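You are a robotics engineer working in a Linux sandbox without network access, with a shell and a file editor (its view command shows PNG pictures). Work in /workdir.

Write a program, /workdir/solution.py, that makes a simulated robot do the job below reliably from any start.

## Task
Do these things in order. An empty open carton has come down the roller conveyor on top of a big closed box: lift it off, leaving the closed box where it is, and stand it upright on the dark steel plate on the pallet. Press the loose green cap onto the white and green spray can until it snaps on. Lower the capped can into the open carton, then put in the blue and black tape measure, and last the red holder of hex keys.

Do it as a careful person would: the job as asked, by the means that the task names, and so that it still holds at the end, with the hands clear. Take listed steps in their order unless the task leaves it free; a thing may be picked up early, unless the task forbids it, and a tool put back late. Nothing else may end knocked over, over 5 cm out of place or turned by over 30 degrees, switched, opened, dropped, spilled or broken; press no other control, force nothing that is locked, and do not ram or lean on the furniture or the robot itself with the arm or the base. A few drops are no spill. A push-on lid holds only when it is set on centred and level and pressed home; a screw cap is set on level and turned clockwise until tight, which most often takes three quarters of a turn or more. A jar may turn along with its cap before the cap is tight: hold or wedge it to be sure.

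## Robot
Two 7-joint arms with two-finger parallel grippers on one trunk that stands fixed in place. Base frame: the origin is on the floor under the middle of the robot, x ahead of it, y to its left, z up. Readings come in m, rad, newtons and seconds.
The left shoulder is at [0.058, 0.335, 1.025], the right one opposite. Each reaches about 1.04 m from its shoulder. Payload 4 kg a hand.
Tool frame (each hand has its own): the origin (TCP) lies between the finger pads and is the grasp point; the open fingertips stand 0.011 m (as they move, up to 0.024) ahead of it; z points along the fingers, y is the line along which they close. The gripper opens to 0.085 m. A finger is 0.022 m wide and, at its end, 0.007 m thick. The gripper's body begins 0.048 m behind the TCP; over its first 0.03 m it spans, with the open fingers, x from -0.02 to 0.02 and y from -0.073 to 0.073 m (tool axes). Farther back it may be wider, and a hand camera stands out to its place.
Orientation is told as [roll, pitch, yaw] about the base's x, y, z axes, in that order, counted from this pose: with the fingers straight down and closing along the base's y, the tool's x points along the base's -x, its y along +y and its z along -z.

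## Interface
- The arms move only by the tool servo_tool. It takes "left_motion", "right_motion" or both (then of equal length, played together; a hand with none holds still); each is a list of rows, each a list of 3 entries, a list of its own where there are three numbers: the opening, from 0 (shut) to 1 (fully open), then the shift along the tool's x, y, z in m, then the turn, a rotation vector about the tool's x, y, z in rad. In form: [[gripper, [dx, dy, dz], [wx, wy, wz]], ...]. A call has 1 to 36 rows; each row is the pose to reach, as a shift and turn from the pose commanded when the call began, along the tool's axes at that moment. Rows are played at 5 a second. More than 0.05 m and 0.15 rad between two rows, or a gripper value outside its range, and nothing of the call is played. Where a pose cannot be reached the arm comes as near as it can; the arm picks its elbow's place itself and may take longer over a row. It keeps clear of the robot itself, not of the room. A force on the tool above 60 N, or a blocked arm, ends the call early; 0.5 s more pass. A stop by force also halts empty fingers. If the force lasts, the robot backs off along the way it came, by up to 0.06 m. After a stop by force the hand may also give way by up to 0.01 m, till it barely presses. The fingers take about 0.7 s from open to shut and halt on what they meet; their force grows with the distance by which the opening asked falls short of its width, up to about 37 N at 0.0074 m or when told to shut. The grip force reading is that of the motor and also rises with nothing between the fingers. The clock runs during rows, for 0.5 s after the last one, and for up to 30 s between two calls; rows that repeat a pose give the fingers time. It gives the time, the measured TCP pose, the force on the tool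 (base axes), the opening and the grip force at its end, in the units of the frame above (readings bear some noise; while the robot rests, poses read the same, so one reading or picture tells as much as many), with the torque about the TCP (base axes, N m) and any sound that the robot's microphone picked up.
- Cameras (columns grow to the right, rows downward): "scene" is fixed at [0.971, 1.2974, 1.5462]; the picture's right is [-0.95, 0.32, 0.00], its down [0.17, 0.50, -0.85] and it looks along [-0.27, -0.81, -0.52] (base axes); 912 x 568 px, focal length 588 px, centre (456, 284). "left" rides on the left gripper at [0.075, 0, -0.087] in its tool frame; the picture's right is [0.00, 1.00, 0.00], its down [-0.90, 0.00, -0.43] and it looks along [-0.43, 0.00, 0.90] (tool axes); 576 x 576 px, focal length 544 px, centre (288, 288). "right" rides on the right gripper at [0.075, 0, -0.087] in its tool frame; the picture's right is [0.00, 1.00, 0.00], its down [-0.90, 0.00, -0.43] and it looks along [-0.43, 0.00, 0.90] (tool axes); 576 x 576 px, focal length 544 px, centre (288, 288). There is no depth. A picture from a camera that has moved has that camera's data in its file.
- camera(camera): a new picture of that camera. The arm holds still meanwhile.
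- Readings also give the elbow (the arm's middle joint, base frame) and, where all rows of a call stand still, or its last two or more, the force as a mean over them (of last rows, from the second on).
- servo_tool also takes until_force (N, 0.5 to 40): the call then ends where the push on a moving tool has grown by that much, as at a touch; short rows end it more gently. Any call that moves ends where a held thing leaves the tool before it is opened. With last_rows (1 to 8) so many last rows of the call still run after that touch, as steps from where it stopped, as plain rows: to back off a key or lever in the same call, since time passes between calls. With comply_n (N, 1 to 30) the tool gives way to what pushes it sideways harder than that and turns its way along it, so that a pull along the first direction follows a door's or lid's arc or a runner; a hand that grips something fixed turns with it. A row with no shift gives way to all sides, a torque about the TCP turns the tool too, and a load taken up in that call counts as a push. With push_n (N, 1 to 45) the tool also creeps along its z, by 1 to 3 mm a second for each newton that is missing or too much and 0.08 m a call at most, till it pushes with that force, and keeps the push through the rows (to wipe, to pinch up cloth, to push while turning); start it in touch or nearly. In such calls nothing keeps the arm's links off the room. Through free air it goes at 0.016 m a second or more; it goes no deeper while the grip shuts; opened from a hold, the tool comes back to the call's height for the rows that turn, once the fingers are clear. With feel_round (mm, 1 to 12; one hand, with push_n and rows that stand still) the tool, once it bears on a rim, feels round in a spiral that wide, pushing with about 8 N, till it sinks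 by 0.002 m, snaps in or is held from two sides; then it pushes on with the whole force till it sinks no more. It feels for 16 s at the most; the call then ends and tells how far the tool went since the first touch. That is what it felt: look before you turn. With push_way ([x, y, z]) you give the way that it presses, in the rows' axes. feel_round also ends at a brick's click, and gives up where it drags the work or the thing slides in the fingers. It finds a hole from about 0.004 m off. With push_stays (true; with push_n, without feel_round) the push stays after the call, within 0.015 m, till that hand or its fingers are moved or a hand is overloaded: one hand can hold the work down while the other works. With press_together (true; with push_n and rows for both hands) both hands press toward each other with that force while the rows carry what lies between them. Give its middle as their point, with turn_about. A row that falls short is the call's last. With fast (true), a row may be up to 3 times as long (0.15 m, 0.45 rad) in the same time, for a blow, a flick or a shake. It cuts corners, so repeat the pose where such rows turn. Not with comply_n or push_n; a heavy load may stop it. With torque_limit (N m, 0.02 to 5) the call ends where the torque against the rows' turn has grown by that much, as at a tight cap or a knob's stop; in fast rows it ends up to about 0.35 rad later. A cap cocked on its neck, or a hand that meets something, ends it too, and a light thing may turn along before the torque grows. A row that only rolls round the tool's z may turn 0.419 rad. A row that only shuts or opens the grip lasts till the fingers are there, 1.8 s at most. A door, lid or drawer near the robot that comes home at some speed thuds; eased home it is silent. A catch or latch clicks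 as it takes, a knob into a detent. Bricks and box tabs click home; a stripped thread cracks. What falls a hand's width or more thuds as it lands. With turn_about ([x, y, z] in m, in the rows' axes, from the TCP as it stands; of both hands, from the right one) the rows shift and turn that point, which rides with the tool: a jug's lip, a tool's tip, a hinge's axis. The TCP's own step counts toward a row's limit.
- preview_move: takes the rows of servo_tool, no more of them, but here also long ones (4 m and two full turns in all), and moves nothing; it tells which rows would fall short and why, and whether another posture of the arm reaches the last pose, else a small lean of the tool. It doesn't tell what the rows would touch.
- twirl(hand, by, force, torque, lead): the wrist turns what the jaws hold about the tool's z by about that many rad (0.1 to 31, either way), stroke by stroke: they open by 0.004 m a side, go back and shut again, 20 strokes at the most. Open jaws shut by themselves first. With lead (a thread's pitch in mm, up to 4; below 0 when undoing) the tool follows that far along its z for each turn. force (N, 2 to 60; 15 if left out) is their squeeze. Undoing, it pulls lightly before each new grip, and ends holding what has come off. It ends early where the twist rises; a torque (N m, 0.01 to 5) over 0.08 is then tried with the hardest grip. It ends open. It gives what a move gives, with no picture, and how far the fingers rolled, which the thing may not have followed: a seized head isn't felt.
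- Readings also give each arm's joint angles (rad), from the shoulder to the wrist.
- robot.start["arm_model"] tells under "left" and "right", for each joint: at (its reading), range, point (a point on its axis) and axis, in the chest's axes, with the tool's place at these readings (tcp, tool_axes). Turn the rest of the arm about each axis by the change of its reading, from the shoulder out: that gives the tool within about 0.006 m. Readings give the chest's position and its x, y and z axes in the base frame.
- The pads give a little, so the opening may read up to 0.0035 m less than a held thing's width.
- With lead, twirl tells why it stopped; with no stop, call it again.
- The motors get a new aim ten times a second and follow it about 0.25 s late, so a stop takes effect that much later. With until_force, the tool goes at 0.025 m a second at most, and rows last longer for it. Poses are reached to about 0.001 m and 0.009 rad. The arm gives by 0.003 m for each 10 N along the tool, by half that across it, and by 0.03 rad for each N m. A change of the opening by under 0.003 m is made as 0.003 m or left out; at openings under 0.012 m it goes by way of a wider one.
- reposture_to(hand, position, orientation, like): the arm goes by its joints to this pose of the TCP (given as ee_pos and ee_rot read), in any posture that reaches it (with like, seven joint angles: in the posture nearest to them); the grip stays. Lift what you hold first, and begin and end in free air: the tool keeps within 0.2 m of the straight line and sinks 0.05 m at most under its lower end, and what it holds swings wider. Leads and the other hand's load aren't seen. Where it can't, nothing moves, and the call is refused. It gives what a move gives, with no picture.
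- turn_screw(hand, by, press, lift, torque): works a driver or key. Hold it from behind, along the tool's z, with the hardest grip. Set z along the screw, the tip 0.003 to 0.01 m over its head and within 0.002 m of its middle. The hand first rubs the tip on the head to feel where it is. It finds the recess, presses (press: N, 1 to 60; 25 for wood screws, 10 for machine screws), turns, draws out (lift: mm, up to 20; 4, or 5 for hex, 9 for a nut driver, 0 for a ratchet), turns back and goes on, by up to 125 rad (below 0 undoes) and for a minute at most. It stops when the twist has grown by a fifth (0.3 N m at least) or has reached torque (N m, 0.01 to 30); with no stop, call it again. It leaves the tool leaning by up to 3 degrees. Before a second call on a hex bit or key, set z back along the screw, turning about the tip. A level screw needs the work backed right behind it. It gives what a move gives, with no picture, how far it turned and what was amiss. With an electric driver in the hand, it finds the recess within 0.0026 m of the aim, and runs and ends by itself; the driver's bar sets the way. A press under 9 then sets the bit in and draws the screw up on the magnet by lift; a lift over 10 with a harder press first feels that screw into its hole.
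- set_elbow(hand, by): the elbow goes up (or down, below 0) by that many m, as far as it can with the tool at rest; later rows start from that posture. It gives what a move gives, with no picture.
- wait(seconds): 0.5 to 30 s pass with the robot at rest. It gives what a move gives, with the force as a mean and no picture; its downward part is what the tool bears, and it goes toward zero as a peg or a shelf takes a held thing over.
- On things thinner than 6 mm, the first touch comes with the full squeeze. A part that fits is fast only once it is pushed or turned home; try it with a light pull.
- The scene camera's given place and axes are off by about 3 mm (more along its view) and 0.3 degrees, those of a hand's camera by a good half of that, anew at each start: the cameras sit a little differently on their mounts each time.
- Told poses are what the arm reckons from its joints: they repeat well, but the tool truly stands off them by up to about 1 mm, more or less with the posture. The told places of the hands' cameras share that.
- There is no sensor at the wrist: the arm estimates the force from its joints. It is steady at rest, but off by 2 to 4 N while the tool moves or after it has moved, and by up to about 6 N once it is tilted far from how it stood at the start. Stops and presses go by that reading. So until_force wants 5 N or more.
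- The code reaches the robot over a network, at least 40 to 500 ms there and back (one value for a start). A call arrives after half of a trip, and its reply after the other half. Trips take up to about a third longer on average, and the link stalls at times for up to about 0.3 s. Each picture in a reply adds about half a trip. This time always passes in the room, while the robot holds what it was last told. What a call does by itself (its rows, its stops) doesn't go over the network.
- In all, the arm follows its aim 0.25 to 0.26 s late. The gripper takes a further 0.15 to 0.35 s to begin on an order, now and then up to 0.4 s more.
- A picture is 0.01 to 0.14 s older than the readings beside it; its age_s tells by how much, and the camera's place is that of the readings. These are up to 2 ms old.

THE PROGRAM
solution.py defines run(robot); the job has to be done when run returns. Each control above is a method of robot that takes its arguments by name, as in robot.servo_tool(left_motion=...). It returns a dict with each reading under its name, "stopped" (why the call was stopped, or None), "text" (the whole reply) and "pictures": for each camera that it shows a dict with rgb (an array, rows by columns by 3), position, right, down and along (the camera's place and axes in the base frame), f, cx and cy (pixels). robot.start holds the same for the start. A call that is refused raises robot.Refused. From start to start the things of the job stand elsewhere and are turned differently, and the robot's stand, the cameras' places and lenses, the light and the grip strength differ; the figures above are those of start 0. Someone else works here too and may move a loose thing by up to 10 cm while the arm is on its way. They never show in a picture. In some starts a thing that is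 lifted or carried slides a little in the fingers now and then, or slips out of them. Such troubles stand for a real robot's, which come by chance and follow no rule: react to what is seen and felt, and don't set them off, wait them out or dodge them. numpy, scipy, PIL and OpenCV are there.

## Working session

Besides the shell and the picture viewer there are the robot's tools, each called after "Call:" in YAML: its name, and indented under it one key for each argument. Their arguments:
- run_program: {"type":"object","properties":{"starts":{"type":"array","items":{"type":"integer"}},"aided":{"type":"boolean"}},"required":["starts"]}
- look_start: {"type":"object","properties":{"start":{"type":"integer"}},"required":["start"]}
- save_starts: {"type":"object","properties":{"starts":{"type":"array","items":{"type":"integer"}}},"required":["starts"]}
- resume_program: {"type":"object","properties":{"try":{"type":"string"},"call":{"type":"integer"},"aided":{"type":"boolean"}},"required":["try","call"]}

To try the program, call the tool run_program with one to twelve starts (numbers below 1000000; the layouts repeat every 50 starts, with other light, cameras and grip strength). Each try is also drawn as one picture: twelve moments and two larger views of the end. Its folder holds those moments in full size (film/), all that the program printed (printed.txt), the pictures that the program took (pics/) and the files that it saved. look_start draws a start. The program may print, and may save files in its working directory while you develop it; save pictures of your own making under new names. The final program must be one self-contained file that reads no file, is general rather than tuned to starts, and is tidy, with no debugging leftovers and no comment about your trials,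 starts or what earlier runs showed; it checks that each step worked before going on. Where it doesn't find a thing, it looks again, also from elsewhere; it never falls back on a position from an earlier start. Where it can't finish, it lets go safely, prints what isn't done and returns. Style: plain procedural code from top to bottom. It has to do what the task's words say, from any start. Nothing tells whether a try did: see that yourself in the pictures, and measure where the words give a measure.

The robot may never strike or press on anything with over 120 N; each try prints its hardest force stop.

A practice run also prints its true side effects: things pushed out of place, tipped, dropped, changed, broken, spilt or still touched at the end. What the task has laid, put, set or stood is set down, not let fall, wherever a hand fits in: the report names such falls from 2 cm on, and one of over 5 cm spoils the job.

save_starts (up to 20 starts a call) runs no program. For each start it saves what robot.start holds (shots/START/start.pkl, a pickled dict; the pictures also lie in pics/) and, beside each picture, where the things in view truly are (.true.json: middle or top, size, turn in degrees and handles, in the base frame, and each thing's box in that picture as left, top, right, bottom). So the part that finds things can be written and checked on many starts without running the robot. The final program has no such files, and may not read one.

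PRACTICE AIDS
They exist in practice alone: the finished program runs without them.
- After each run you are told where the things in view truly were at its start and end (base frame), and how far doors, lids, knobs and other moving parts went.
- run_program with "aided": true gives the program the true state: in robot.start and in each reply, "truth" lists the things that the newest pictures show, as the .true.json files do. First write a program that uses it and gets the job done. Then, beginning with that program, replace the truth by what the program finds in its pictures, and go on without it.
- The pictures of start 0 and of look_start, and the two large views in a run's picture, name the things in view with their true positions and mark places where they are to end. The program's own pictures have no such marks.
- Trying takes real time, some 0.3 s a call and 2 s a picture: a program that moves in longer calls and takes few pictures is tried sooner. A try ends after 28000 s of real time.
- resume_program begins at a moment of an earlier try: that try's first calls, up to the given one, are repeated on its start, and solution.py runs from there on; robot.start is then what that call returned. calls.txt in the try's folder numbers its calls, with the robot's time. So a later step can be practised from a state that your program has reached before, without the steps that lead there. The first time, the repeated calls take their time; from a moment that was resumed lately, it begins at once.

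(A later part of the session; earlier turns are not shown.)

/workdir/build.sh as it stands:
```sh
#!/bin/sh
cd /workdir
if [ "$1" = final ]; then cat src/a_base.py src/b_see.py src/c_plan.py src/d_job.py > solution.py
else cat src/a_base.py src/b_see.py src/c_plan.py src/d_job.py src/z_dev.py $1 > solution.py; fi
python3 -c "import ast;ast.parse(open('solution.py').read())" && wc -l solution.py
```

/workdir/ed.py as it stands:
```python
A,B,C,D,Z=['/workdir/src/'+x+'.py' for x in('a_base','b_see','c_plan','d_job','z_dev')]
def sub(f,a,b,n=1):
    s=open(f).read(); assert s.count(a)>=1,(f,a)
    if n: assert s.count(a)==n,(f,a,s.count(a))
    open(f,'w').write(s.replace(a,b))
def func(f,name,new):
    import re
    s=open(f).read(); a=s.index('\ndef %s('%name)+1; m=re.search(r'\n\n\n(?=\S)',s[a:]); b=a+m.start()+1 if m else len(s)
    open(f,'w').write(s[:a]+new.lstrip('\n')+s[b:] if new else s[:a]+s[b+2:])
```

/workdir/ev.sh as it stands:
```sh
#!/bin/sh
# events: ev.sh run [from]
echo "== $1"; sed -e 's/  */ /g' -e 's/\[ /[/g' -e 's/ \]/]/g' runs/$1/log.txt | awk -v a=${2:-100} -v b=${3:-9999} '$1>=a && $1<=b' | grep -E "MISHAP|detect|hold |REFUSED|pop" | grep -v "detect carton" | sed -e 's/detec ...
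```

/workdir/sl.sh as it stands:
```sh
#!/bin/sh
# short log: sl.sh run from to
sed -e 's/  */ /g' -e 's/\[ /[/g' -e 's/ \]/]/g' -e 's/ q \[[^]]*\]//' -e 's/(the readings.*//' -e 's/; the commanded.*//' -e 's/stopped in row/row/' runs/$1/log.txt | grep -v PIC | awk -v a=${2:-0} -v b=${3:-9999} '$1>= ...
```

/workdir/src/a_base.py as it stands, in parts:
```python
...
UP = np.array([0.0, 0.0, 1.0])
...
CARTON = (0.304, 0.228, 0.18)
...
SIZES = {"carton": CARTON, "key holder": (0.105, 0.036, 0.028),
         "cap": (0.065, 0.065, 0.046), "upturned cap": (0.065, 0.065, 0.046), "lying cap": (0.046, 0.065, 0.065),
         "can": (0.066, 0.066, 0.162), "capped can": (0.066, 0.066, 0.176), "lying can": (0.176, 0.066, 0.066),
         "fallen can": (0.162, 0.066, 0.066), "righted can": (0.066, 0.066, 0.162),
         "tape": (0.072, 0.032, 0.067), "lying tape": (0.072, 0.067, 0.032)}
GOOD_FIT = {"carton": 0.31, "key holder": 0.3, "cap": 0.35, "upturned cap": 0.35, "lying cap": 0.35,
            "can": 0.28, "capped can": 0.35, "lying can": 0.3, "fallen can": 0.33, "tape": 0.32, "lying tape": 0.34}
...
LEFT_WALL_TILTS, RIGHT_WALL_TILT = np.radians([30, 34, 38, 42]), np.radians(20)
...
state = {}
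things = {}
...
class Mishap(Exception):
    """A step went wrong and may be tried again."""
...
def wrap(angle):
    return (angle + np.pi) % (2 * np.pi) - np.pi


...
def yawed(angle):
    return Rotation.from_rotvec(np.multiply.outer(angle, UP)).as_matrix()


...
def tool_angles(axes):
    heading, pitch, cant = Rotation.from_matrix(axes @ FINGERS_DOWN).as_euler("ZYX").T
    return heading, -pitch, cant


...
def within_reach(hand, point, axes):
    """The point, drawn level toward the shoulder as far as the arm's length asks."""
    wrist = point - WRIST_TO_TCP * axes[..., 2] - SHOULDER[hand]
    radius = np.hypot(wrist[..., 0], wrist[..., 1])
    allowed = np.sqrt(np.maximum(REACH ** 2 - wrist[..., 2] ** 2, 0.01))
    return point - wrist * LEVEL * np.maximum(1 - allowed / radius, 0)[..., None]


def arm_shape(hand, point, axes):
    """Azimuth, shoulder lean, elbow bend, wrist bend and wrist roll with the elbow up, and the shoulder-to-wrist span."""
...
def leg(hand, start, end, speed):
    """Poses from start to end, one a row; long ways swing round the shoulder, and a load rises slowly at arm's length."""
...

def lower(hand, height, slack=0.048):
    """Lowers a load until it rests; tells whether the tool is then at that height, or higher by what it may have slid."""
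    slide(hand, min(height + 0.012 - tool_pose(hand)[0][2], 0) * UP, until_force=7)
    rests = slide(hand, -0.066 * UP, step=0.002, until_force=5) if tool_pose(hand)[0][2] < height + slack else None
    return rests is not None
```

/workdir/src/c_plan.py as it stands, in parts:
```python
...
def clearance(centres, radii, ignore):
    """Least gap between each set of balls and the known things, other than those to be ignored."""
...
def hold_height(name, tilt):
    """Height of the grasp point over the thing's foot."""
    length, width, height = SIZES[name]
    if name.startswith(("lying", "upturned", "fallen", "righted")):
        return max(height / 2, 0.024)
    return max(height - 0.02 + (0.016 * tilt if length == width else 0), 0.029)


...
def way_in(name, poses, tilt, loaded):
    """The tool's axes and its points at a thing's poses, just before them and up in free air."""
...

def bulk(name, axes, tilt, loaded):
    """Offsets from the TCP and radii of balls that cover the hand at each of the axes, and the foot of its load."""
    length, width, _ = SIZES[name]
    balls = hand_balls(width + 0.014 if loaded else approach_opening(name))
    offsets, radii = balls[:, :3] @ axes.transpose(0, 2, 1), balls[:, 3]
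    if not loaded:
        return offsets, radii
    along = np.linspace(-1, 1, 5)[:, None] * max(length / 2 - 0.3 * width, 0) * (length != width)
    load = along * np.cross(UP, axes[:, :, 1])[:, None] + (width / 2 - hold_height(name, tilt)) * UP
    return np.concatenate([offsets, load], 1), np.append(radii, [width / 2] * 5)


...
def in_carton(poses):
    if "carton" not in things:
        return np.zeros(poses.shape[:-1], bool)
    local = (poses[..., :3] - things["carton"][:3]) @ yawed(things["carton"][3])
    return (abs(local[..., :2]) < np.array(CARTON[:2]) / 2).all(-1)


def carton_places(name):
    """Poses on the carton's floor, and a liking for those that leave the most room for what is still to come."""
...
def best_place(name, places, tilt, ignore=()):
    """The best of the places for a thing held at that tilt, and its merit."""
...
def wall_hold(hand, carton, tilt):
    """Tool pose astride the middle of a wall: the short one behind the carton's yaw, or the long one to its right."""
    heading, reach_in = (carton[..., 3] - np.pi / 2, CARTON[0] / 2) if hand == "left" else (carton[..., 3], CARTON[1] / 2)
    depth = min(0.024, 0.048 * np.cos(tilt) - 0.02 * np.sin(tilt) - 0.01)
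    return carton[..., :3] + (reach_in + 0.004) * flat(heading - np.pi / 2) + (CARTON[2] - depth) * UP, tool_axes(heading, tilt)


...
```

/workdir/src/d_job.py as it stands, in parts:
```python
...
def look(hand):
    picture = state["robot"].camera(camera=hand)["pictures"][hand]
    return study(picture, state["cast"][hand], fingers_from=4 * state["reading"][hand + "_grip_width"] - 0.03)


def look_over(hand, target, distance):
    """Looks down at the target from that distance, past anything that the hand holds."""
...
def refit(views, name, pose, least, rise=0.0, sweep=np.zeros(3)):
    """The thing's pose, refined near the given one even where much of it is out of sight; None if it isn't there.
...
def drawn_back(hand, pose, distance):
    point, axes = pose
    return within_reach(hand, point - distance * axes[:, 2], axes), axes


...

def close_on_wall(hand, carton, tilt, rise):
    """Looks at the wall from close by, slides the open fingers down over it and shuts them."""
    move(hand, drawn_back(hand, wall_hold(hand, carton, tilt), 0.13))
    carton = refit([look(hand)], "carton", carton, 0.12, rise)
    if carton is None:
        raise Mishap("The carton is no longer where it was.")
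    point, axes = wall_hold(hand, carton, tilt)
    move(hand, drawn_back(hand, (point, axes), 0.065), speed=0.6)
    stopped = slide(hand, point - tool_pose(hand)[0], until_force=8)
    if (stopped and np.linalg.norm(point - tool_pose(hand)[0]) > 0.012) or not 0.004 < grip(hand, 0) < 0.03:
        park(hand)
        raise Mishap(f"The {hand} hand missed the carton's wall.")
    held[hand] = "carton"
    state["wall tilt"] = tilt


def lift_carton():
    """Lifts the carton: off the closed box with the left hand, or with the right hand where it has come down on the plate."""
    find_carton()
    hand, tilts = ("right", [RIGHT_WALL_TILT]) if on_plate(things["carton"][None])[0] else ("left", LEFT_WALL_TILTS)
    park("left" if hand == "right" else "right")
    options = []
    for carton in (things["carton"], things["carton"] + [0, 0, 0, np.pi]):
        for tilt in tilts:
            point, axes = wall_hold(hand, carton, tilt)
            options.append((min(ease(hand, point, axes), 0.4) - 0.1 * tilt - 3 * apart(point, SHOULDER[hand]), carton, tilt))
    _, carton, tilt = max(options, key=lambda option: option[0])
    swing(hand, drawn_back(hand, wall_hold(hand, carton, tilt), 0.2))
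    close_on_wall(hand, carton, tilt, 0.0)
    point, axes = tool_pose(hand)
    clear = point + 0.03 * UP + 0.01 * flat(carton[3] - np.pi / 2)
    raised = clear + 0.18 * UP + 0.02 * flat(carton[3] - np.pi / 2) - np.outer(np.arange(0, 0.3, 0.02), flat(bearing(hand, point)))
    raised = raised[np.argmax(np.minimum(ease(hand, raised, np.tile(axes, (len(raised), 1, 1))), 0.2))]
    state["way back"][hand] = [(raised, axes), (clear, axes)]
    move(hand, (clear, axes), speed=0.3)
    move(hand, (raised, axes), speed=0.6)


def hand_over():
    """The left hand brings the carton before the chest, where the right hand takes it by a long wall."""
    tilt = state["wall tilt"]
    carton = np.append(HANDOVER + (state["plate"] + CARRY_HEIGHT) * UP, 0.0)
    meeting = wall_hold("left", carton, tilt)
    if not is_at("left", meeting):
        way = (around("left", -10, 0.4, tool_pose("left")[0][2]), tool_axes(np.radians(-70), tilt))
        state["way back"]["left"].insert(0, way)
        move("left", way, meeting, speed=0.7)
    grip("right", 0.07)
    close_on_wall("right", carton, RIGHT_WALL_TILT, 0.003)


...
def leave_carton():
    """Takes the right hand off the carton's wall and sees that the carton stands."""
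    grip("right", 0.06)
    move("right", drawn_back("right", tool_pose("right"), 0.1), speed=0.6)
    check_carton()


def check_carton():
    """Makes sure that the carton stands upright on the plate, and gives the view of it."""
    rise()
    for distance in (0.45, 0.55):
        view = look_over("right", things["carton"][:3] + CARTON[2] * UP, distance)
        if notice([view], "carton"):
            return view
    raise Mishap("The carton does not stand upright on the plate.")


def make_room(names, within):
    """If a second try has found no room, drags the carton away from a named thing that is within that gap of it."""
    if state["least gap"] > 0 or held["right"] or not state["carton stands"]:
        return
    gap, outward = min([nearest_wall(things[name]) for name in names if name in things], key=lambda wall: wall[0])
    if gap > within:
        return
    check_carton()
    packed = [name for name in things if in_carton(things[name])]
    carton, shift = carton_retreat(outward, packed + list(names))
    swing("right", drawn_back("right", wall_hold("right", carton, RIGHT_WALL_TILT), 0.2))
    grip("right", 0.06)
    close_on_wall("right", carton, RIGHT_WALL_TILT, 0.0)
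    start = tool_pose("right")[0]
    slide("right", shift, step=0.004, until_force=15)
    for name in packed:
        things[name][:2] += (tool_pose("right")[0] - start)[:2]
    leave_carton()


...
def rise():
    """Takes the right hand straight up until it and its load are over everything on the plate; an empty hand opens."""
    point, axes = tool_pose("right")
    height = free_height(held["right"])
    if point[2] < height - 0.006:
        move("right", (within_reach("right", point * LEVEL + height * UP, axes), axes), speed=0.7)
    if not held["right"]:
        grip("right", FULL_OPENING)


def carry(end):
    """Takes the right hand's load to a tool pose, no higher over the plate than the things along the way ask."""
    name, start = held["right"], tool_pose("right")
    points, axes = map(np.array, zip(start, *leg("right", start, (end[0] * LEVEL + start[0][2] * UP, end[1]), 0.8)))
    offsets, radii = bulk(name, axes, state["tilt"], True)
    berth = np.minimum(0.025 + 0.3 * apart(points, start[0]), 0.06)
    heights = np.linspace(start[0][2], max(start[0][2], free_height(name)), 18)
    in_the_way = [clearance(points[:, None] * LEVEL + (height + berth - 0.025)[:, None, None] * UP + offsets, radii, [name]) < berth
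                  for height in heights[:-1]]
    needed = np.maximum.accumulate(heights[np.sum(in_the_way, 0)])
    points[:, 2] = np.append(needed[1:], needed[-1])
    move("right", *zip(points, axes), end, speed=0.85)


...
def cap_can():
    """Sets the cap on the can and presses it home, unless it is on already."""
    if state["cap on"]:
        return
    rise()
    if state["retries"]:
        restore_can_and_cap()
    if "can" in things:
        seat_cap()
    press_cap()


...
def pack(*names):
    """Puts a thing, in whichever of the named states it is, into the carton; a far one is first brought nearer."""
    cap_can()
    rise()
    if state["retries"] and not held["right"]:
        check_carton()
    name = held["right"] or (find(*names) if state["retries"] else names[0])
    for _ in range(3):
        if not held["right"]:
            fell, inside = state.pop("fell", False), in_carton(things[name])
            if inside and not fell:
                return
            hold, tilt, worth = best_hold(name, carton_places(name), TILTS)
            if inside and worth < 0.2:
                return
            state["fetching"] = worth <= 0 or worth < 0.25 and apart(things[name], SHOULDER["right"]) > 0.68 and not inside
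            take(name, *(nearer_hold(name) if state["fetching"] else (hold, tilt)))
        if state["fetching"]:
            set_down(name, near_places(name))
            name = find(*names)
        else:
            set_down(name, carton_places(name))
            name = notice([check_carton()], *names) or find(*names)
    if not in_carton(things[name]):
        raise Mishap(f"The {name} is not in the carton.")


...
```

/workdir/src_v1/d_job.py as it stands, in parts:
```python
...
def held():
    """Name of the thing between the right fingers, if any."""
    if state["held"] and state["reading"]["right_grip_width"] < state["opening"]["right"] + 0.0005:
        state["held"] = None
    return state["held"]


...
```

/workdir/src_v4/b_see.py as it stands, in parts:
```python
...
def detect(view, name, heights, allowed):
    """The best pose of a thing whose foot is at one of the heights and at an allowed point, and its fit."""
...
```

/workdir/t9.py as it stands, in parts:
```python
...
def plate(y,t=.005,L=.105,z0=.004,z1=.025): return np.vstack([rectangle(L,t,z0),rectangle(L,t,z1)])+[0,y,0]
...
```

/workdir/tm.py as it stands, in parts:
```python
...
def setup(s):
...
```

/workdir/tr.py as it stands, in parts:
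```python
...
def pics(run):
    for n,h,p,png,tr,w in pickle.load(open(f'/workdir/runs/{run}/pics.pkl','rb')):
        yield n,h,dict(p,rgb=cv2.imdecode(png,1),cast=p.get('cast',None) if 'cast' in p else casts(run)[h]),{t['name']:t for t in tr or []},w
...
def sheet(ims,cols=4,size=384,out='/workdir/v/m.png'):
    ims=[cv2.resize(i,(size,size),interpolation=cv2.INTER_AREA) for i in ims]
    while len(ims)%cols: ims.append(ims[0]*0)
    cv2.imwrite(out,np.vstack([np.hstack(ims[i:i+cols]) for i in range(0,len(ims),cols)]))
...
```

```bash
cd /workdir && T=$(grep "tape slipped" runs/039_start74/log.txt | awk '{print $1}' | head -1); ./sl.sh 039_start74 $(python3 -c "print($T-3)") $(python3 -c "print($T+90)") 120 | grep -v "detect carton" | grep -v "r 1 \[" | head -42; ./ev.sh 039_start75 150 290 | head -24; python3 - <<'E'
from tr import *
ims=[]
for r in('039_start74','039_start75'):
    P=list(pics(r)); ims.append(P[-1][2]['rgb'][:,:,::-1])
P=list(pics('039_start75')); ims+= [p['rgb'][:,:,::-1] for n,h,p,T,w in P if 'chain lube can' in T and T['chain lube can']['tilt']>60][1:2]
sheet(ims,3,500)
E
```

```text
 225.1 #97 servo r 26 [0.61 -0.73 0.832] w0.0182/0 F [0. -0. 0.] row 9 (right hand): the held thing left the tool
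 226.8 #98 wait r 0 [0.611 -0.73 0.833] w0.0182/0 F [0. -0. 0.] 
 226.8 MISHAP The tape slipped out of the right hand.
 228.6 #99 servo r 5 [0.61 -0.729 0.977] w0.0182/0 F [0. -0. -0.] 
 233.9 #101 repos r 0 [0.278 -0.862 1.245] w0.0851/0 F [-2. -0. 0.] 
 237.6 #103 repos r 0 [0.564 -0.696 1.162] w0.0851/0 F [1. -3. 1.] 
 237.6 detect tape 0.50 [0.659 -0.667 0.727 0.375] err [-3.1 -0.1 -1.4] yaw -1 tilt 1
 237.6 detect lying tape 0.13 [0.654 -0.657 0.727 2.371] err [-8.4 10.3 -1.4] yaw -66 tilt 1
 240.8 #105 repos r 0 [0.618 -0.644 1.03] w0.0851/0 F [-0. -3. 1.] 
 240.8 detect tape 0.47 [0.66 -0.667 0.727 0.39] err [-2.4 -0.3 -1.4] yaw 0 tilt 1
 240.8 detect lying tape 0.16 [0.651 -0.664 0.727 2.539] err [-10.9 2.7 -1.4] yaw -57 tilt 1
 240.8 hold tape [-0. -0. -0. 0.] tilt 8 worth 0.97
 247.1 #108 servo r 8 [0.65 -0.671 0.976] w0.0665/0 F [0. -1. 0.] 
 247.1 refit tape 0.51 [0.661 -0.666 0.727 0.379] err [-0.9 1.1 -1.4] yaw -0 tilt 1
 249.1 #110 servo r 3 [0.652 -0.67 0.851] w0.0665/0 F [1. -0. -0.] 
 249.1 refit tape 0.48 [0.661 -0.666 0.727 0.342] err [-0.7 1.1 -1.4] yaw -2 tilt 1
 254.5 #113 servo r 15 [0.661 -0.666 0.774] w0.0665/0 F [0. -2. 1.] 
 257.8 #115 servo r 3 [0.662 -0.665 0.819] w0.0319/41 F [1. -1. -2.] 
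 263.5 #116 servo r 21 [0.259 -0.939 0.989] w0.0319/41 F [0. -2. -4.] 
 271.1 #117 servo r 36 [0.259 -0.938 0.832] w0.0319/41 F [-0. -2. 0.] row 34 (right hand): the force on the tool changed
 271.1 MISHAP The tape did not come to rest where it should.
 273.1 #118 servo r 6 [0.259 -0.938 0.988] w0.0319/41 F [0. -2. -3.] 
 276.5 #119 servo r 10 [0.317 -0.897 0.988] w0.0319/40 F [-2. -0. -4.] 
 283.6 #120 servo r 36 [0.317 -0.897 0.843] w0.0319/41 F [-1. -0. -4.] row 32 (right hand): the force on the tool change
 283.6 MISHAP The tape did not come to rest where it should.
 285.4 #121 servo r 5 [0.316 -0.896 0.99] w0.0319/40 F [0. -0. -3.] 
 288.7 #122 servo r 10 [0.352 -0.846 0.988] w0.0319/41 F [0. -1. -4.] 
 296.7 #123 servo r 36 [0.353 -0.847 0.814] w0.0319/41 F [1. -1. 3.] 
 298.0 #124 servo r 4 [0.353 -0.847 0.814] w0.0319/41 F [0. -2. 2.] row 3 (right hand): the force on the tool changed by
 299.6 #125 servo r 33 [0.353 -0.847 0.814] w0.0319/41 F [-0. -2. -0.] row 4 (right hand): the force on the tool changed
 303.3 #127 servo r 8 [0.351 -0.846 0.988] w0.0464/0 F [1. -1. 0.] 
 310.5 #129 repos r 0 [0.278 -0.862 1.245] w0.0851/0 F [-0. -3. -0.] 
 312.8 #131 repos r 0 [0.26 -0.819 1.339] w0.0851/0 F [-3. -4. -0.] 
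 312.8 detect tape 0.42 [0.348 -0.85 0.727 0.378] err [-1.1 -0.2 -1.4] yaw -2 tilt 1
 312.8 detect lying tape 0.13 [0.346 -0.853 0.727 3.309] err [-2.5 -3.1 -1.4] yaw -14 tilt 1
 312.8 hold tape [0. 0. 0. 3.142] tilt 45 worth 0.14
== 039_start75
 160.6 !! The capped can slipped out of the right hand.
 167.4 capped can 0.06 err [-19.8 -19.1 7.2] yaw 0 tilt 90
 167.4 lying can 0.60 err [-7.5 -1.5 7.2] yaw 90 tilt 90
 169.9 lying can 0.63 err [-6.3 -1.2 7.2] yaw -90 tilt 90
 169.9 hold lying can None tilt 0 worth -1.00
 169.9 !! The lying can is out of reach.
 176.4 capped can 0.07 err [-22.5 -17.5 7.2] yaw 0 tilt 90
 176.4 lying can 0.64 err [-7.3 -1.7 7.2] yaw -90 tilt 90
 179.2 lying can 0.63 err [-6.5 -1.4 7.2] yaw -90 tilt 90
 179.2 hold lying can [-0. -0. -0. 0.] tilt 22 worth 0.11
 189.1 !! The fingers met something on their way to the lying can.
 198.2 capped can 0.06 err [-22. -17.4 7.2] yaw 0 tilt 90
 198.2 lying can 0.63 err [-7.5 -1.6 7.2] yaw -90 tilt 90
 201.1 lying can 0.63 err [-6.6 -1.2 7.2] yaw -90 tilt 90
 201.1 hold lying can [-0. -0. -0. 0.] tilt 22 worth 0.11
 238.1 capped can 0.07 err [-45.9 43. -1.8] yaw -0 tilt 90
 238.1 lying can 0.56 err [-4.6 3.3 -1.8] yaw 89 tilt 90
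 238.1 hold tape [-0. 0. 0. 3.142] tilt 8 worth 0.55
 259.9 !! The tape slipped out of the right hand.
 270.2 tape 0.45 err [-2. -0.7 -0.8] yaw -0 tilt 1
 270.2 lying tape 0.19 err [-7.2 6.3 -0.8] yaw 68 tilt 1
 273.3 tape 0.56 err [-0.5 -0.1 -0.8] yaw -0 tilt 1
 273.3 lying tape 0.12 err [-7.3 -7.9 -0.8] yaw -69 tilt 1
```

View /workdir/v/m.png

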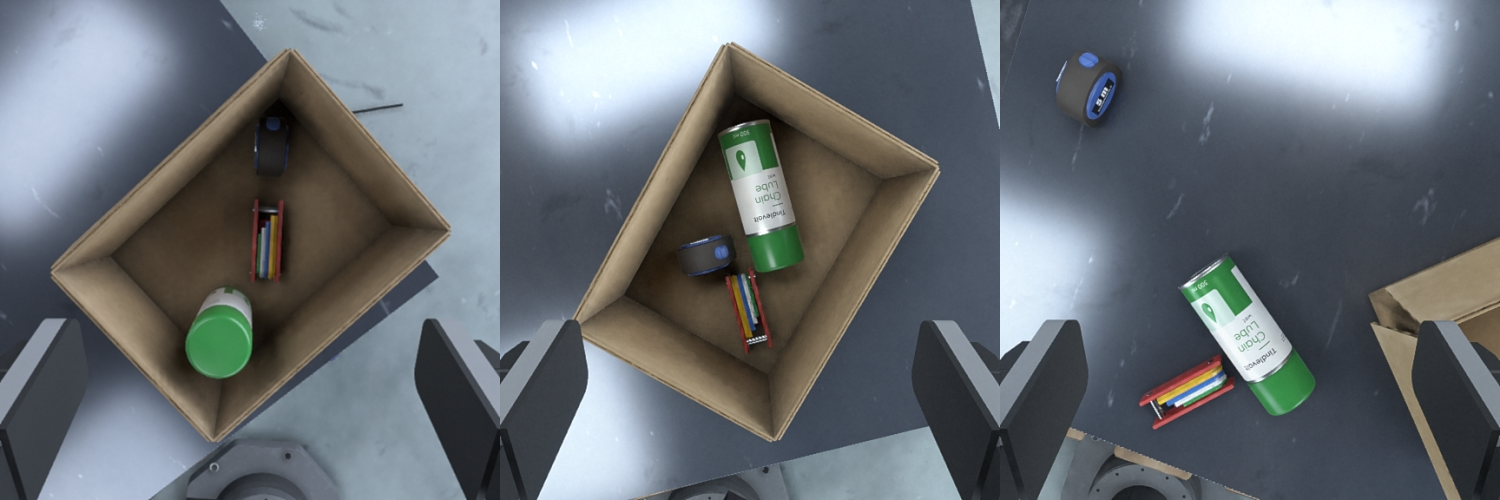

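```bash
cd /workdir && python3 - <<'E'
from tr import *
for n,h,p,T,w in pics('039_start74'):
    t=T.get('open cardboard box')
    if t and n>35: print(n,t['centre'],t['yaw'],t['tilt'],'|',T.get('tape measure',{}).get('centre'))
E
./sl.sh 039_start74 229 420 120 | grep -E "carton|hold|MISHAP|STEP|force|repos" | head -50
```

```text
46 [0.295, -0.896, 0.818] 69.0 0 | [0.731, -0.521, 0.761]
48 [0.295, -0.896, 0.818] 69.0 0 | [0.731, -0.521, 0.761]
50 [0.295, -0.896, 0.818] 69.0 0 | [0.731, -0.521, 0.761]
56 [0.295, -0.896, 0.818] 69.0 0 | [0.731, -0.521, 0.761]
63 [0.295, -0.896, 0.818] 69.0 0 | [0.731, -0.521, 0.761]
65 [0.295, -0.896, 0.818] 69.0 0 | [0.731, -0.521, 0.761]
72 [0.295, -0.896, 0.818] 69.0 0 | [0.731, -0.521, 0.761]
74 [0.295, -0.896, 0.818] 69.0 0 | [0.731, -0.521, 0.761]
87 [0.295, -0.896, 0.818] 69.0 0 | [0.731, -0.521, 0.761]
90 [0.295, -0.896, 0.818] 69.0 0 | [0.731, -0.521, 0.761]
92 [0.295, -0.896, 0.818] 69.0 0 | [0.731, -0.521, 0.761]
102 [0.295, -0.896, 0.818] 69.0 0 | [0.662, -0.667, 0.761]
104 [0.295, -0.896, 0.818] 69.0 0 | [0.662, -0.667, 0.761]
106 [0.295, -0.896, 0.818] 69.0 0 | [0.662, -0.667, 0.761]
109 [0.295, -0.896, 0.818] 69.0 0 | [0.662, -0.667, 0.761]
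111 [0.295, -0.896, 0.818] 69.0 0 | [0.662, -0.667, 0.761]
130 [0.1, -0.86, 0.818] 47.0 0 | [0.349, -0.85, 0.761]
132 [0.1, -0.86, 0.818] 47.0 0 | [0.349, -0.85, 0.761]
135 [0.1, -0.86, 0.818] 47.0 0 | [0.349, -0.85, 0.761]
137 [0.1, -0.86, 0.818] 47.0 0 | [0.349, -0.85, 0.761]
150 [0.1, -0.86, 0.818] 47.0 0 | [0.079, -0.979, 0.767]
153 [0.1, -0.86, 0.818] 47.0 0 | [0.079, -0.979, 0.767]
155 [0.1, -0.86, 0.818] 47.0 0 | [0.079, -0.979, 0.767]
168 [0.1, -0.86, 0.818] 47.0 0 | [0.079, -0.979, 0.767]
 233.9 #101 repos r 0 [0.278 -0.862 1.245] w0.0851/0 F [-2. -0. 0.] 
 233.9 detect carton 0.48 [0.292 -0.896 0.727 1.207] err [-2.8 0.3 -1.4] yaw 0 tilt 0
 237.6 #103 repos r 0 [0.564 -0.696 1.162] w0.0851/0 F [1. -3. 1.] 
 240.8 #105 repos r 0 [0.618 -0.644 1.03] w0.0851/0 F [-0. -3. 1.] 
 240.8 hold tape [-0. -0. -0. 0.] tilt 8 worth 0.97
 271.1 #117 servo r 36 [0.259 -0.938 0.832] w0.0319/41 F [-0. -2. 0.] row 34 (right hand): the force on the tool changed
 271.1 MISHAP The tape did not come to rest where it should.
 283.6 #120 servo r 36 [0.317 -0.897 0.843] w0.0319/41 F [-1. -0. -4.] row 32 (right hand): the force on the tool change
 283.6 MISHAP The tape did not come to rest where it should.
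 298.0 #124 servo r 4 [0.353 -0.847 0.814] w0.0319/41 F [0. -2. 2.] row 3 (right hand): the force on the tool changed by
 299.6 #125 servo r 33 [0.353 -0.847 0.814] w0.0319/41 F [-0. -2. -0.] row 4 (right hand): the force on the tool changed
 310.5 #129 repos r 0 [0.278 -0.862 1.245] w0.0851/0 F [-0. -3. -0.] 
 310.5 detect carton 0.19 [0.124 -0.866 0.727 0.813] err [23.7 -6.2 -1.4] yaw -0 tilt 0
 312.8 #131 repos r 0 [0.26 -0.819 1.339] w0.0851/0 F [-3. -4. -0.] 
 312.8 detect carton 0.31 [0.101 -0.871 0.727 0.813] err [1.3 -11.1 -1.4] yaw -0 tilt 0
 312.8 hold tape [0. 0. 0. 3.142] tilt 45 worth 0.14
 346.9 #145 servo r 33 [0.079 -0.983 0.779] w0.0319/41 F [-2. -0. -3.] row 8 (right hand): the force on the tool changed
 357.5 #149 repos r 0 [0.102 -0.87 1.247] w0.0851/0 F [-0. -3. -1.] 
 357.5 detect carton 0.45 [0.097 -0.859 0.727 0.815] err [-3.1 1. -1.4] yaw -0 tilt 0
 357.5 STEP pack key holder
 357.5 hold key holder [-0. -0. -0. 0.] tilt 0 worth 0.96
 367.1 refit key holder 0.53 [0.454 -0.623 0.727 0.789] err [-1.8 1.3 -1.4] yaw 0 tilt 0
 369.3 refit key holder 0.54 [0.454 -0.624 0.727 0.788] err [-1.8 0.2 -1.4] yaw 0 tilt 0
 397.3 #163 servo r 33 [0.076 -0.86 0.762] w0.0361/41 F [1. -1. -2.] row 9 (right hand): the force on the tool changed b
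 405.2 #167 repos r 0 [0.096 -0.858 1.248] w0.0851/0 F [-2. -1. -0.] 
 405.2 detect carton 0.40 [0.096 -0.858 0.727 0.815] err [-3.9 2.3 -1.4] yaw -0 tilt 0
 405.2 detect key holder 0.47 [0.074 -0.86 0.727 1.596] err [-0.9 0.6 -7.4] yaw 0 tilt 0
```

```bash
cd /workdir && grep -E "#11[3-7] " runs/039_start74/log.txt | cut -c1-170; cat > t27.py <<'E'
from tm import *
exec(open('src/d_job.py').read())
np.set_printoptions(precision=3,suppress=True,linewidth=150)
setup(24); things.clear(); things['carton']=np.array([.292,-.896,.727,1.207]); things['capped can']=np.array([.275,-.8,.733,0]); things['tape']=np.array([.661,-.666,.727,.342]); things['key holder']=np.array([.456,-.624,.727,.785])
state['plate']=.727; held.update(right='tape'); tilt=state['tilt']=np.radians(8)
axes,goal,ready,above=way_in('tape',things['tape'],tilt,True)
tool_pose=lambda h:(goal+.045*UP,axes)
pose,w=best_place('tape',carton_places('tape'),tilt); print(pose,w)
a2,g2,r2,_=way_in('tape',pose,tilt,True)
def move(hand,*W,speed):
    poses=[tool_pose(hand)]
    for w in W: poses+=leg(hand,poses[-1],w,speed)
    for p,a in poses:
        o,r=bulk('tape',a[None],tilt,True); print(p,np.degrees(tool_angles(a)[0]).round(),clearance(p+o,r,['tape']),np.array(arm_shape('right',p,a)))
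carry((r2,a2))
E
python3 t27.py; cp solution.py /tmp/sol_dev.py; cat > solution.py <<'E'
def run(robot):
    r=robot.camera(camera='scene')
    print([(t['name'],t['centre'],t['yaw']) for t in r['truth']])
E
```

```text
 254.5 #113 servo r 15 [ 0.661 -0.666  0.774] w0.0665/0 F [ 0. -2.  1.] q [-0.6  1.1 -0.2  0.9  0.1  1.1  0.9]  
 256.3 #114 servo r 1 [ 0.661 -0.666  0.774] w0.0319/41 F [ 0. -2.  1.] q [-0.6  1.1 -0.2  0.9  0.1  1.1  0.9]  
 257.8 #115 servo r 3 [ 0.662 -0.665  0.819] w0.0319/41 F [ 1. -1. -2.] q [-0.6  1.1 -0.2  0.9  0.1  1.1  0.8]  
 263.5 #116 servo r 21 [ 0.259 -0.939  0.989] w0.0319/41 F [ 0. -2. -4.] q [-1.2  0.7  0.1  1.  -0.1  1.3  0.2]  
 271.1 #117 servo r 36 [ 0.259 -0.938  0.832] w0.0319/41 F [-0. -2.  0.] q [-1.2  0.9  0.1  1.2 -0.1  0.9  0.2]  stopped in row 34 (right hand): the force on the tool cha
[ 0.252 -0.937  0.733  5.134] 0.9967167974778454
[ 0.661 -0.666  0.819] 20.0 [0.138] [-0.551  1.052  0.873  1.132  0.893  0.668]
[ 0.661 -0.666  0.819] 20.0 [0.138] [-0.551  1.052  0.873  1.132  0.893  0.668]
[ 0.641 -0.693  0.819] 14.0 [0.128] [-0.598  1.037  0.906  1.108  0.843  0.662]
[ 0.619 -0.72   0.819] 8.0 [0.098] [-0.646  1.023  0.938  1.085  0.793  0.657]
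[ 0.614 -0.726  0.847] 7.0 [0.099] [-0.658  0.99   0.917  1.138  0.78   0.661]
[ 0.608 -0.732  0.874] 6.0 [0.102] [-0.67   0.961  0.887  1.195  0.768  0.665]
[ 0.602 -0.739  0.902] 4.0 [0.095] [-0.682  0.936  0.849  1.256  0.755  0.671]
[ 0.597 -0.745  0.929] 3.0 [0.087] [-0.693  0.917  0.801  1.321  0.743  0.678]
[ 0.585 -0.757  0.949] 0.0 [0.073] [-0.717  0.9    0.773  1.365  0.718  0.682]
[ 0.573 -0.769  0.969] -3.0 [0.064] [-0.741  0.886  0.736  1.412  0.693  0.687]
[ 0.548 -0.791  0.979] -8.0 [0.046] [-0.788  0.868  0.742  1.42   0.643  0.686]
[ 0.521 -0.814  0.979] -14.0 [0.03] [-0.838  0.85   0.778  1.398  0.588  0.681]
[ 0.494 -0.833  0.979] -20.0 [0.025] [-0.885  0.834  0.809  1.378  0.538  0.677]
[ 0.467 -0.852  0.979] -25.0 [0.025] [-0.932  0.819  0.839  1.36   0.487  0.673]
[ 0.437 -0.869  0.979] -31.0 [0.025] [-0.982  0.804  0.869  1.342  0.432  0.668]
[ 0.408 -0.884  0.979] -37.0 [0.025] [-1.028  0.791  0.896  1.326  0.381  0.664]
[ 0.376 -0.899  0.979] -43.0 [0.025] [-1.078  0.777  0.923  1.31   0.326  0.66 ]
[ 0.346 -0.911  0.979] -49.0 [0.034] [-1.125  0.764  0.947  1.296  0.275  0.656]
[ 0.314 -0.922  0.979] -55.0 [0.054] [-1.174  0.752  0.971  1.282  0.22   0.652]
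[ 0.283 -0.93   0.979] -60.0 [0.068] [-1.221  0.74   0.993  1.271  0.169  0.648]
[ 0.252 -0.937  0.979] -66.0 [0.062] [-1.267  0.729  1.014  1.26   0.117  0.645]
[ 0.252 -0.937  0.989] -66.0 [0.068] [-1.267  0.725  0.99   1.288  0.117  0.649]
```

Call:
resume_program:
  try: "runs/039_start74"
  call: 116
  aided: true

```text
start 74: the program crashed; ended at 264 s after 1 calls; force stops 0; side effects: tape measure is still touched; picture: runs/040_start74/film.png
truly, at the start (base frame, m): open cardboard box middle [0.922, 0.478, 0.93], turned -135.0 degrees; steel plate top [0.629, -0.912, 0.728], turned -135.0 degrees; chain lube can middle [0.373, -0.505, 0.809], turned -7.0 degrees; tape measure middle [0.731, -0.521, 0.761], turned 50.0 degrees; hex key set middle [0.456, -0.624, 0.742], turned 45.0 degrees; cardboard box middle [0.926, 0.477, 0.695], turned -135.0 degrees
truly, at the end (base frame, m): open cardboard box middle [0.113, -0.873, 0.818], turned 45.0 degrees; steel plate top [0.629, -0.912, 0.728], turned -135.0 degrees; chain lube can middle [0.135, -0.779, 0.815], turned -67.0 degrees; tape measure middle [0.262, -0.943, 0.937], turned -66.0 degrees; hex key set middle [0.456, -0.624, 0.742], turned 45.0 degrees; cardboard box middle [0.926, 0.477, 0.695], turned -135.0 degrees; lid middle [0.135, -0.779, 0.887], turned 125.0 degrees
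Traceback (most recent call last):
  File "solution.py", line 3, in run
    print([(t['name'],t['centre'],t['yaw']) for t in r['truth']])
                      ~^^^^^^^^^^
KeyError: 'centre'
```

```bash
cd /workdir && cat > t28.py <<'E'
import pickle,glob,sys,numpy as np
for f in sorted(sum([glob.glob(f'runs/{a}/pics.pkl') for a in sys.argv[1:]],[])):
    last=None; first=None
    for n,h,p,png,tr,w in pickle.load(open(f,'rb')):
        t=next((t for t in tr or [] if t['name']=='open cardboard box' and 'centre' in t),None)
        if t and t['centre'][2]<.825 and t['centre'][1]<0:
            c=np.array(t['centre'])
            if last is not None and np.linalg.norm(c-last)>.006: print(f.split('/')[1],n,last,c)
            last=c
E
python3 t28.py '02[3-689]*' '03[46-9]*'; cat runs/0[23]*/printed.txt | grep -E "no longer|met something|not close well" | sort | uniq -c
```

```text
024_start11 60 [ 0.326 -0.811  0.818] [ 0.288 -0.824  0.818]
025_start20 60 [ 0.373 -0.795  0.818] [ 0.29  -0.829  0.818]
026_start24 161 [ 0.295 -0.89   0.818] [ 0.288 -0.887  0.818]
026_start29 104 [ 0.291 -0.821  0.818] [ 0.283 -0.819  0.818]
026_start30 105 [ 0.292 -0.827  0.818] [ 0.287 -0.834  0.818]
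026_start33 64 [ 0.646 -0.442  0.818] [ 0.649 -0.449  0.818]
028_start32 63 [ 0.684 -0.532  0.818] [ 0.693 -0.526  0.818]
028_start32 101 [ 0.693 -0.526  0.818] [ 0.699 -0.606  0.818]
029_start20 60 [ 0.356 -0.793  0.818] [ 0.3   -0.831  0.818]
029_start20 78 [ 0.3   -0.831  0.818] [ 0.289 -0.822  0.818]
034_start37 61 [ 0.37  -0.792  0.818] [ 0.287 -0.827  0.818]
034_start44 61 [ 0.325 -0.776  0.818] [ 0.289 -0.811  0.818]
036_start50 68 [ 0.352 -0.796  0.818] [ 0.357 -0.776  0.818]
037_start68 61 [ 0.344 -0.806  0.818] [ 0.323 -0.811  0.818]
039_start74 130 [ 0.295 -0.896  0.818] [ 0.1   -0.86   0.818]
039_start75 81 [ 0.319 -0.811  0.818] [ 0.316 -0.818  0.818]
      1 The cap is no longer where it was.
      3 The carton is no longer where it was.
      2 The fingers did not close well on the key holder.
      1 The fingers did not close well on the tape.
      5 The fingers met something on their way to the key holder.
      1 The fingers met something on their way to the lying can.
      2 The key holder is no longer where it was.
```

```bash
cd /workdir && python3 - <<'E'
from ed import *
func(C,'free_height','''
def hang(name):
    """How far under the TCP a thing's foot is once the thing has slid down to the fingertips."""
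    return SIZES[name][2] + 0.02


def free_height(name):
    """Tool height at which the hand, with that thing in it or with none, passes over everything on the plate."""
    return state["plate"] + CARTON[2] + 0.018 + (hang(name) if name else 0.052)
''')
sub(C,'def bulk(name, axes, tilt, loaded):','def bulk(name, axes, loaded):')
sub(C,'(width / 2 - hold_height(name, tilt)) * UP','(width / 2 - hang(name)) * UP')
sub(C,'bulk(name, axes, tilt, loaded)','bulk(name, axes, loaded)')
sub(D,'bulk(name, axes, state["tilt"], True)','bulk(name, axes, True)')
sub(A,'slack=0.048','slack=0.052')
func(D,'check_carton','''
def check_carton():
    """Makes sure that the carton stands upright on the plate, notes where it and its contents are, and gives the view."""
    rise()
    before = target = things["carton"]
    for distance in (0.45, 0.55, 0.5):
        view = look_over("right", target[:3] + CARTON[2] * UP, distance)
        pose, fit = detect(view, "carton", [state["plate"]], on_plate)
        if fit >= GOOD_FIT["carton"]:
            turn = wrap(2 * (pose[3] - before[3])) / 2
            for name in [name for name in things if in_carton(things[name])]:
                things[name] = np.append(pose[:3] + yawed(turn) @ (things[name] - before)[:3], things[name][3] + turn)
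            return view
        target = target if pose is None else pose
    raise Mishap("The carton does not stand upright on the plate.")
''')
sub(D,'''    if state["retries"] and not held["right"]:
        check_carton()''','''    if state["retries"]:
        check_carton()''')
E
grep -n "def carry" -A14 src/d_job.py; python3 tm.py
```

```text
272:def carry(end):
273-    """Takes the right hand's load to a tool pose, no higher over the plate than the things along the way ask."""
274-    name, start = held["right"], tool_pose("right")
275-    points, axes = map(np.array, zip(start, *leg("right", start, (end[0] * LEVEL + start[0][2] * UP, end[1]), 0.8)))
276-    offsets, radii = bulk(name, axes, True)
277-    berth = np.minimum(0.025 + 0.3 * apart(points, start[0]), 0.06)
278-    heights = np.linspace(start[0][2], max(start[0][2], free_height(name)), 18)
279-    in_the_way = [clearance(points[:, None] * LEVEL + (height + berth - 0.025)[:, None, None] * UP + offsets, radii, [name]) < berth
280-                  for height in heights[:-1]]
281-    needed = np.maximum.accumulate(heights[np.sum(in_the_way, 0)])
282-    points[:, 2] = np.append(needed[1:], needed[-1])
283-    move("right", *zip(points, axes), end, speed=0.85)
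284-
285-
286-def come_close(name, hold, tilt):
 4 r0.72 h -75|cap t 8 1.0|cap t15 0.9 ( -7 -6)|tap t22 0.9 (  2  2)|FETCH t30 s0 1.0 r0.60 key t 8 0.2 (  7 -4)|
 5 r0.62 h -23|cap t 0 1.0|cap t 0 0.8 ( -8  5)|tap t 8 1.0 (  5 -3)|key t 0 0.5 ( -2 -4)|
15 r0.66 h -77|cap t 8 1.0|cap t 8 0.9 ( -7 -6)|tap t30 1.0 ( -1  4)|FETCH t30 s-44 0.2 r0.60 key t 0 0.9 (  7 -4)|
34 r0.72 h -73|cap t30 0.9|cap t30 0.9 ( -7 -6)|tap t30 1.0 (  8  4)|FETCH t60 s-44 0.5 r0.60 key t38 0.4 ( -2  5)|
43 r0.58 h   1|cap t 0 1.0|cap t 0 0.8 ( -8 -5)|tap t 0 1.0 (  4 -4)|key t30 0.4 (  9  5)|
5.010986804962158
```

```bash
cd /workdir && python3 - <<'E'
from ed import *
sub(D,'''def close_on_wall(hand, carton, tilt, rise):
    """Looks at the wall from close by, slides the open fingers down over it and shuts them."""
    move(hand, drawn_back(hand, wall_hold(hand, carton, tilt), 0.13))
    carton = refit([look(hand)], "carton", carton, 0.12, rise)
''','''def close_on_wall(hand, carton, tilt):
    """Looks at the wall from beside and from over it, slides the open fingers down over it and shuts them."""
    point, axes = drawn_back(hand, wall_hold(hand, carton, tilt), 0.13)
    views = []
    for aside in (0.08, 0.0):
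        move(hand, (within_reach(hand, point + aside * axes[:, 1], axes), axes))
        views.insert(0, look(hand))
    carton = refit(views, "carton", carton, 0.24, rise=0.003, sweep=0.035 * UP)
''')
sub(D,'close_on_wall(hand, carton, tilt, 0.0)','close_on_wall(hand, carton, tilt)')
sub(D,'close_on_wall("right", carton, RIGHT_WALL_TILT, 0.003)','close_on_wall("right", carton, RIGHT_WALL_TILT)')
sub(D,'close_on_wall("right", carton, RIGHT_WALL_TILT, 0.0)','close_on_wall("right", carton, RIGHT_WALL_TILT)')
E
python3 - <<'E'
from tm import *
for h in('left','right'):
    p,a=wall_hold(h,np.array([0,0,0,0.]),.4); print(h,p.round(3),a[:,1].round(2))
E
cat > z_stop.py <<'E'


def cap_can(): raise KeyboardInterrupt
_r2=_run
def _run(robot):
    try: _r2(robot)
    except KeyboardInterrupt: print('stopped after the carton')
E
./build.sh z_stop.py
```

```text
left [-0.156 -0.     0.156] [-1. -0.  0.]
right [ 0.    -0.118  0.156] [ 0. -1.  0.]
1370 solution.py
```

Call:
run_program:
  starts: [62,68,5,33,39,46,70,84]
  aided: true

```text
start 62: the program ran to its end; ended at 114 s after 49 calls; force stops 0; side effects: none; picture: runs/041_start62/film.png
truly, at the start (base frame, m): open cardboard box middle [0.887, 0.443, 0.93], turned -135.0 degrees; steel plate top [0.594, -0.947, 0.728], turned -135.0 degrees; chain lube can middle [0.651, -0.524, 0.809], turned 103.0 degrees; tape measure middle [0.637, -0.361, 0.761], turned -90.0 degrees; hex key set middle [0.499, -0.658, 0.742], turned 106.0 degrees; cardboard box middle [0.89, 0.442, 0.695], turned -135.0 degrees
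truly, at the end (base frame, m): open cardboard box middle [0.294, -0.835, 0.818], turned 109.0 degrees; steel plate top [0.594, -0.947, 0.728], turned -135.0 degrees; chain lube can middle [0.651, -0.524, 0.809], turned 103.0 degrees; tape measure middle [0.637, -0.361, 0.761], turned -90.0 degrees; hex key set middle [0.499, -0.658, 0.742], turned 106.0 degrees; cardboard box middle [0.89, 0.442, 0.695], turned -135.0 degrees
stopped after the carton

start 68: the program ran to its end; ended at 113 s after 48 calls; force stops 0; side effects: none; picture: runs/041_start68/film.png
truly, at the start (base frame, m): open cardboard box middle [0.922, 0.478, 0.93], turned -135.0 degrees; steel plate top [0.629, -0.912, 0.728], turned -135.0 degrees; chain lube can middle [0.431, -0.467, 0.809], turned -142.0 degrees; tape measure middle [0.541, -0.453, 0.761], turned 30.0 degrees; hex key set middle [0.743, -0.45, 0.742], turned -69.0 degrees; cardboard box middle [0.926, 0.477, 0.695], turned -135.0 degrees
truly, at the end (base frame, m): open cardboard box middle [0.324, -0.809, 0.818], turned 89.0 degrees; steel plate top [0.629, -0.912, 0.728], turned -135.0 degrees; chain lube can middle [0.431, -0.467, 0.809], turned -142.0 degrees; tape measure middle [0.541, -0.453, 0.761], turned 30.0 degrees; hex key set middle [0.743, -0.45, 0.742], turned -69.0 degrees; cardboard box middle [0.926, 0.477, 0.695], turned -135.0 degrees
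stopped after the carton

start 5: the program ran to its end; ended at 133 s after 51 calls; force stops 0; side effects: none; picture: runs/041_start5/film.png
truly, at the start (base frame, m): open cardboard box middle [0.887, 0.443, 0.93], turned -135.0 degrees; steel plate top [0.594, -0.947, 0.728], turned -135.0 degrees; chain lube can middle [0.305, -0.561, 0.809], turned 46.0 degrees; tape measure middle [0.519, -0.437, 0.761], turned -92.0 degrees; hex key set middle [0.422, -0.589, 0.742], turned 57.0 degrees; cardboard box middle [0.89, 0.442, 0.695], turned -135.0 degrees
truly, at the end (base frame, m): open cardboard box middle [0.298, -0.879, 0.818], turned 79.0 degrees; steel plate top [0.594, -0.947, 0.728], turned -135.0 degrees; chain lube can middle [0.305, -0.561, 0.809], turned 46.0 degrees; tape measure middle [0.519, -0.437, 0.761], turned -92.0 degrees; hex key set middle [0.422, -0.589, 0.742], turned 57.0 degrees; cardboard box middle [0.89, 0.442, 0.695], turned -135.0 degrees
stopped after the carton

start 33: the program ran to its end; ended at 117 s after 51 calls; force stops 0; side effects: none; picture: runs/041_start33/film.png
truly, at the start (base frame, m): open cardboard box middle [0.264, 0.99, 0.93], turned -90.0 degrees; steel plate top [1.04, -0.2, 0.728], turned -90.0 degrees; chain lube can middle [0.704, -0.087, 0.809], turned 88.0 degrees; tape measure middle [0.693, 0.054, 0.761], turned 16.0 degrees; hex key set middle [0.497, -0.067, 0.742], turned 24.0 degrees; cardboard box middle [0.267, 0.992, 0.695], turned -90.0 degrees
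truly, at the end (base frame, m): open cardboard box middle [0.65, -0.436, 0.818], turned 89.0 degrees; steel plate top [1.04, -0.2, 0.728], turned -90.0 degrees; chain lube can middle [0.704, -0.087, 0.809], turned 88.0 degrees; tape measure middle [0.693, 0.054, 0.761], turned 16.0 degrees; hex key set middle [0.497, -0.067, 0.742], turned 24.0 degrees; cardboard box middle [0.267, 0.992, 0.695], turned -90.0 degrees
stopped after the carton

start 39: the program ran to its end; ended at 120 s after 48 calls; force stops 0; side effects: none; picture: runs/041_start39/film.png
truly, at the start (base frame, m): open cardboard box middle [0.922, 0.478, 0.93], turned -135.0 degrees; steel plate top [0.629, -0.912, 0.728], turned -135.0 degrees; chain lube can middle [0.687, -0.327, 0.809], turned -57.0 degrees; tape measure middle [0.658, -0.546, 0.761], turned 168.0 degrees; hex key set middle [0.459, -0.518, 0.742], turned 170.0 degrees; cardboard box middle [0.926, 0.477, 0.695], turned -135.0 degrees
truly, at the end (base frame, m): open cardboard box middle [0.339, -0.795, 0.818], turned 79.0 degrees; steel plate top [0.629, -0.912, 0.728], turned -135.0 degrees; chain lube can middle [0.687, -0.327, 0.809], turned -57.0 degrees; tape measure middle [0.658, -0.546, 0.761], turned 168.0 degrees; hex key set middle [0.459, -0.518, 0.742], turned 170.0 degrees; cardboard box middle [0.926, 0.477, 0.695], turned -135.0 degrees
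stopped after the carton

start 46: the program ran to its end; ended at 120 s after 50 calls; force stops 0; side effects: none; picture: runs/041_start46/film.png
truly, at the start (base frame, m): open cardboard box middle [0.264, 0.94, 0.93], turned -90.0 degrees; steel plate top [1.04, -0.25, 0.728], turned -90.0 degrees; chain lube can middle [0.556, -0.046, 0.809], turned -60.0 degrees; tape measure middle [0.702, 0.195, 0.761], turned -106.0 degrees; hex key set middle [0.834, 0.144, 0.742], turned -26.0 degrees; cardboard box middle [0.267, 0.942, 0.695], turned -90.0 degrees
truly, at the end (base frame, m): open cardboard box middle [0.653, -0.422, 0.818], turned 89.0 degrees; steel plate top [1.04, -0.25, 0.728], turned -90.0 degrees; chain lube can middle [0.556, -0.046, 0.809], turned -60.0 degrees; tape measure middle [0.702, 0.195, 0.761], turned -106.0 degrees; hex key set middle [0.834, 0.144, 0.742], turned -26.0 degrees; cardboard box middle [0.267, 0.942, 0.695], turned -90.0 degrees
stopped after the carton

start 70: the program ran to its end; ended at 130 s after 48 calls; force stops 0; side effects: none; picture: runs/041_start70/film.png
truly, at the start (base frame, m): open cardboard box middle [0.922, 0.478, 0.93], turned -135.0 degrees; steel plate top [0.63, -0.912, 0.728], turned -135.0 degrees; chain lube can middle [0.545, -0.503, 0.809], turned -70.0 degrees; tape measure middle [0.68, -0.423, 0.761], turned -122.0 degrees; hex key set middle [0.792, -0.506, 0.742], turned -155.0 degrees; cardboard box middle [0.926, 0.477, 0.695], turned -135.0 degrees
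truly, at the end (base frame, m): open cardboard box middle [0.351, -0.782, 0.818], turned 119.0 degrees; steel plate top [0.63, -0.912, 0.728], turned -135.0 degrees; chain lube can middle [0.545, -0.503, 0.809], turned -70.0 degrees; tape measure middle [0.68, -0.423, 0.761], turned -122.0 degrees; hex key set middle [0.792, -0.506, 0.742], turned -155.0 degrees; cardboard box middle [0.926, 0.477, 0.695], turned -135.0 degrees
stopped after the carton

start 84: the program ran to its end; ended at 121 s after 50 calls; force stops 0; side effects: none; picture: runs/041_start84/film.png
truly, at the start (base frame, m): open cardboard box middle [0.364, 0.74, 0.93], turned -90.0 degrees; steel plate top [1.14, -0.45, 0.728], turned -90.0 degrees; chain lube can middle [0.86, -0.14, 0.809], turned 101.0 degrees; tape measure middle [0.81, -0.231, 0.761], turned 158.0 degrees; hex key set middle [0.958, -0.015, 0.742], turned -99.0 degrees; cardboard box middle [0.367, 0.742, 0.695], turned -90.0 degrees
truly, at the end (base frame, m): open cardboard box middle [0.756, -0.533, 0.818], turned 89.0 degrees; steel plate top [1.14, -0.45, 0.728], turned -90.0 degrees; chain lube can middle [0.86, -0.14, 0.809], turned 101.0 degrees; tape measure middle [0.81, -0.231, 0.761], turned 158.0 degrees; hex key set middle [0.958, -0.015, 0.742], turned -99.0 degrees; cardboard box middle [0.367, 0.742, 0.695], turned -90.0 degrees
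stopped after the carton
```

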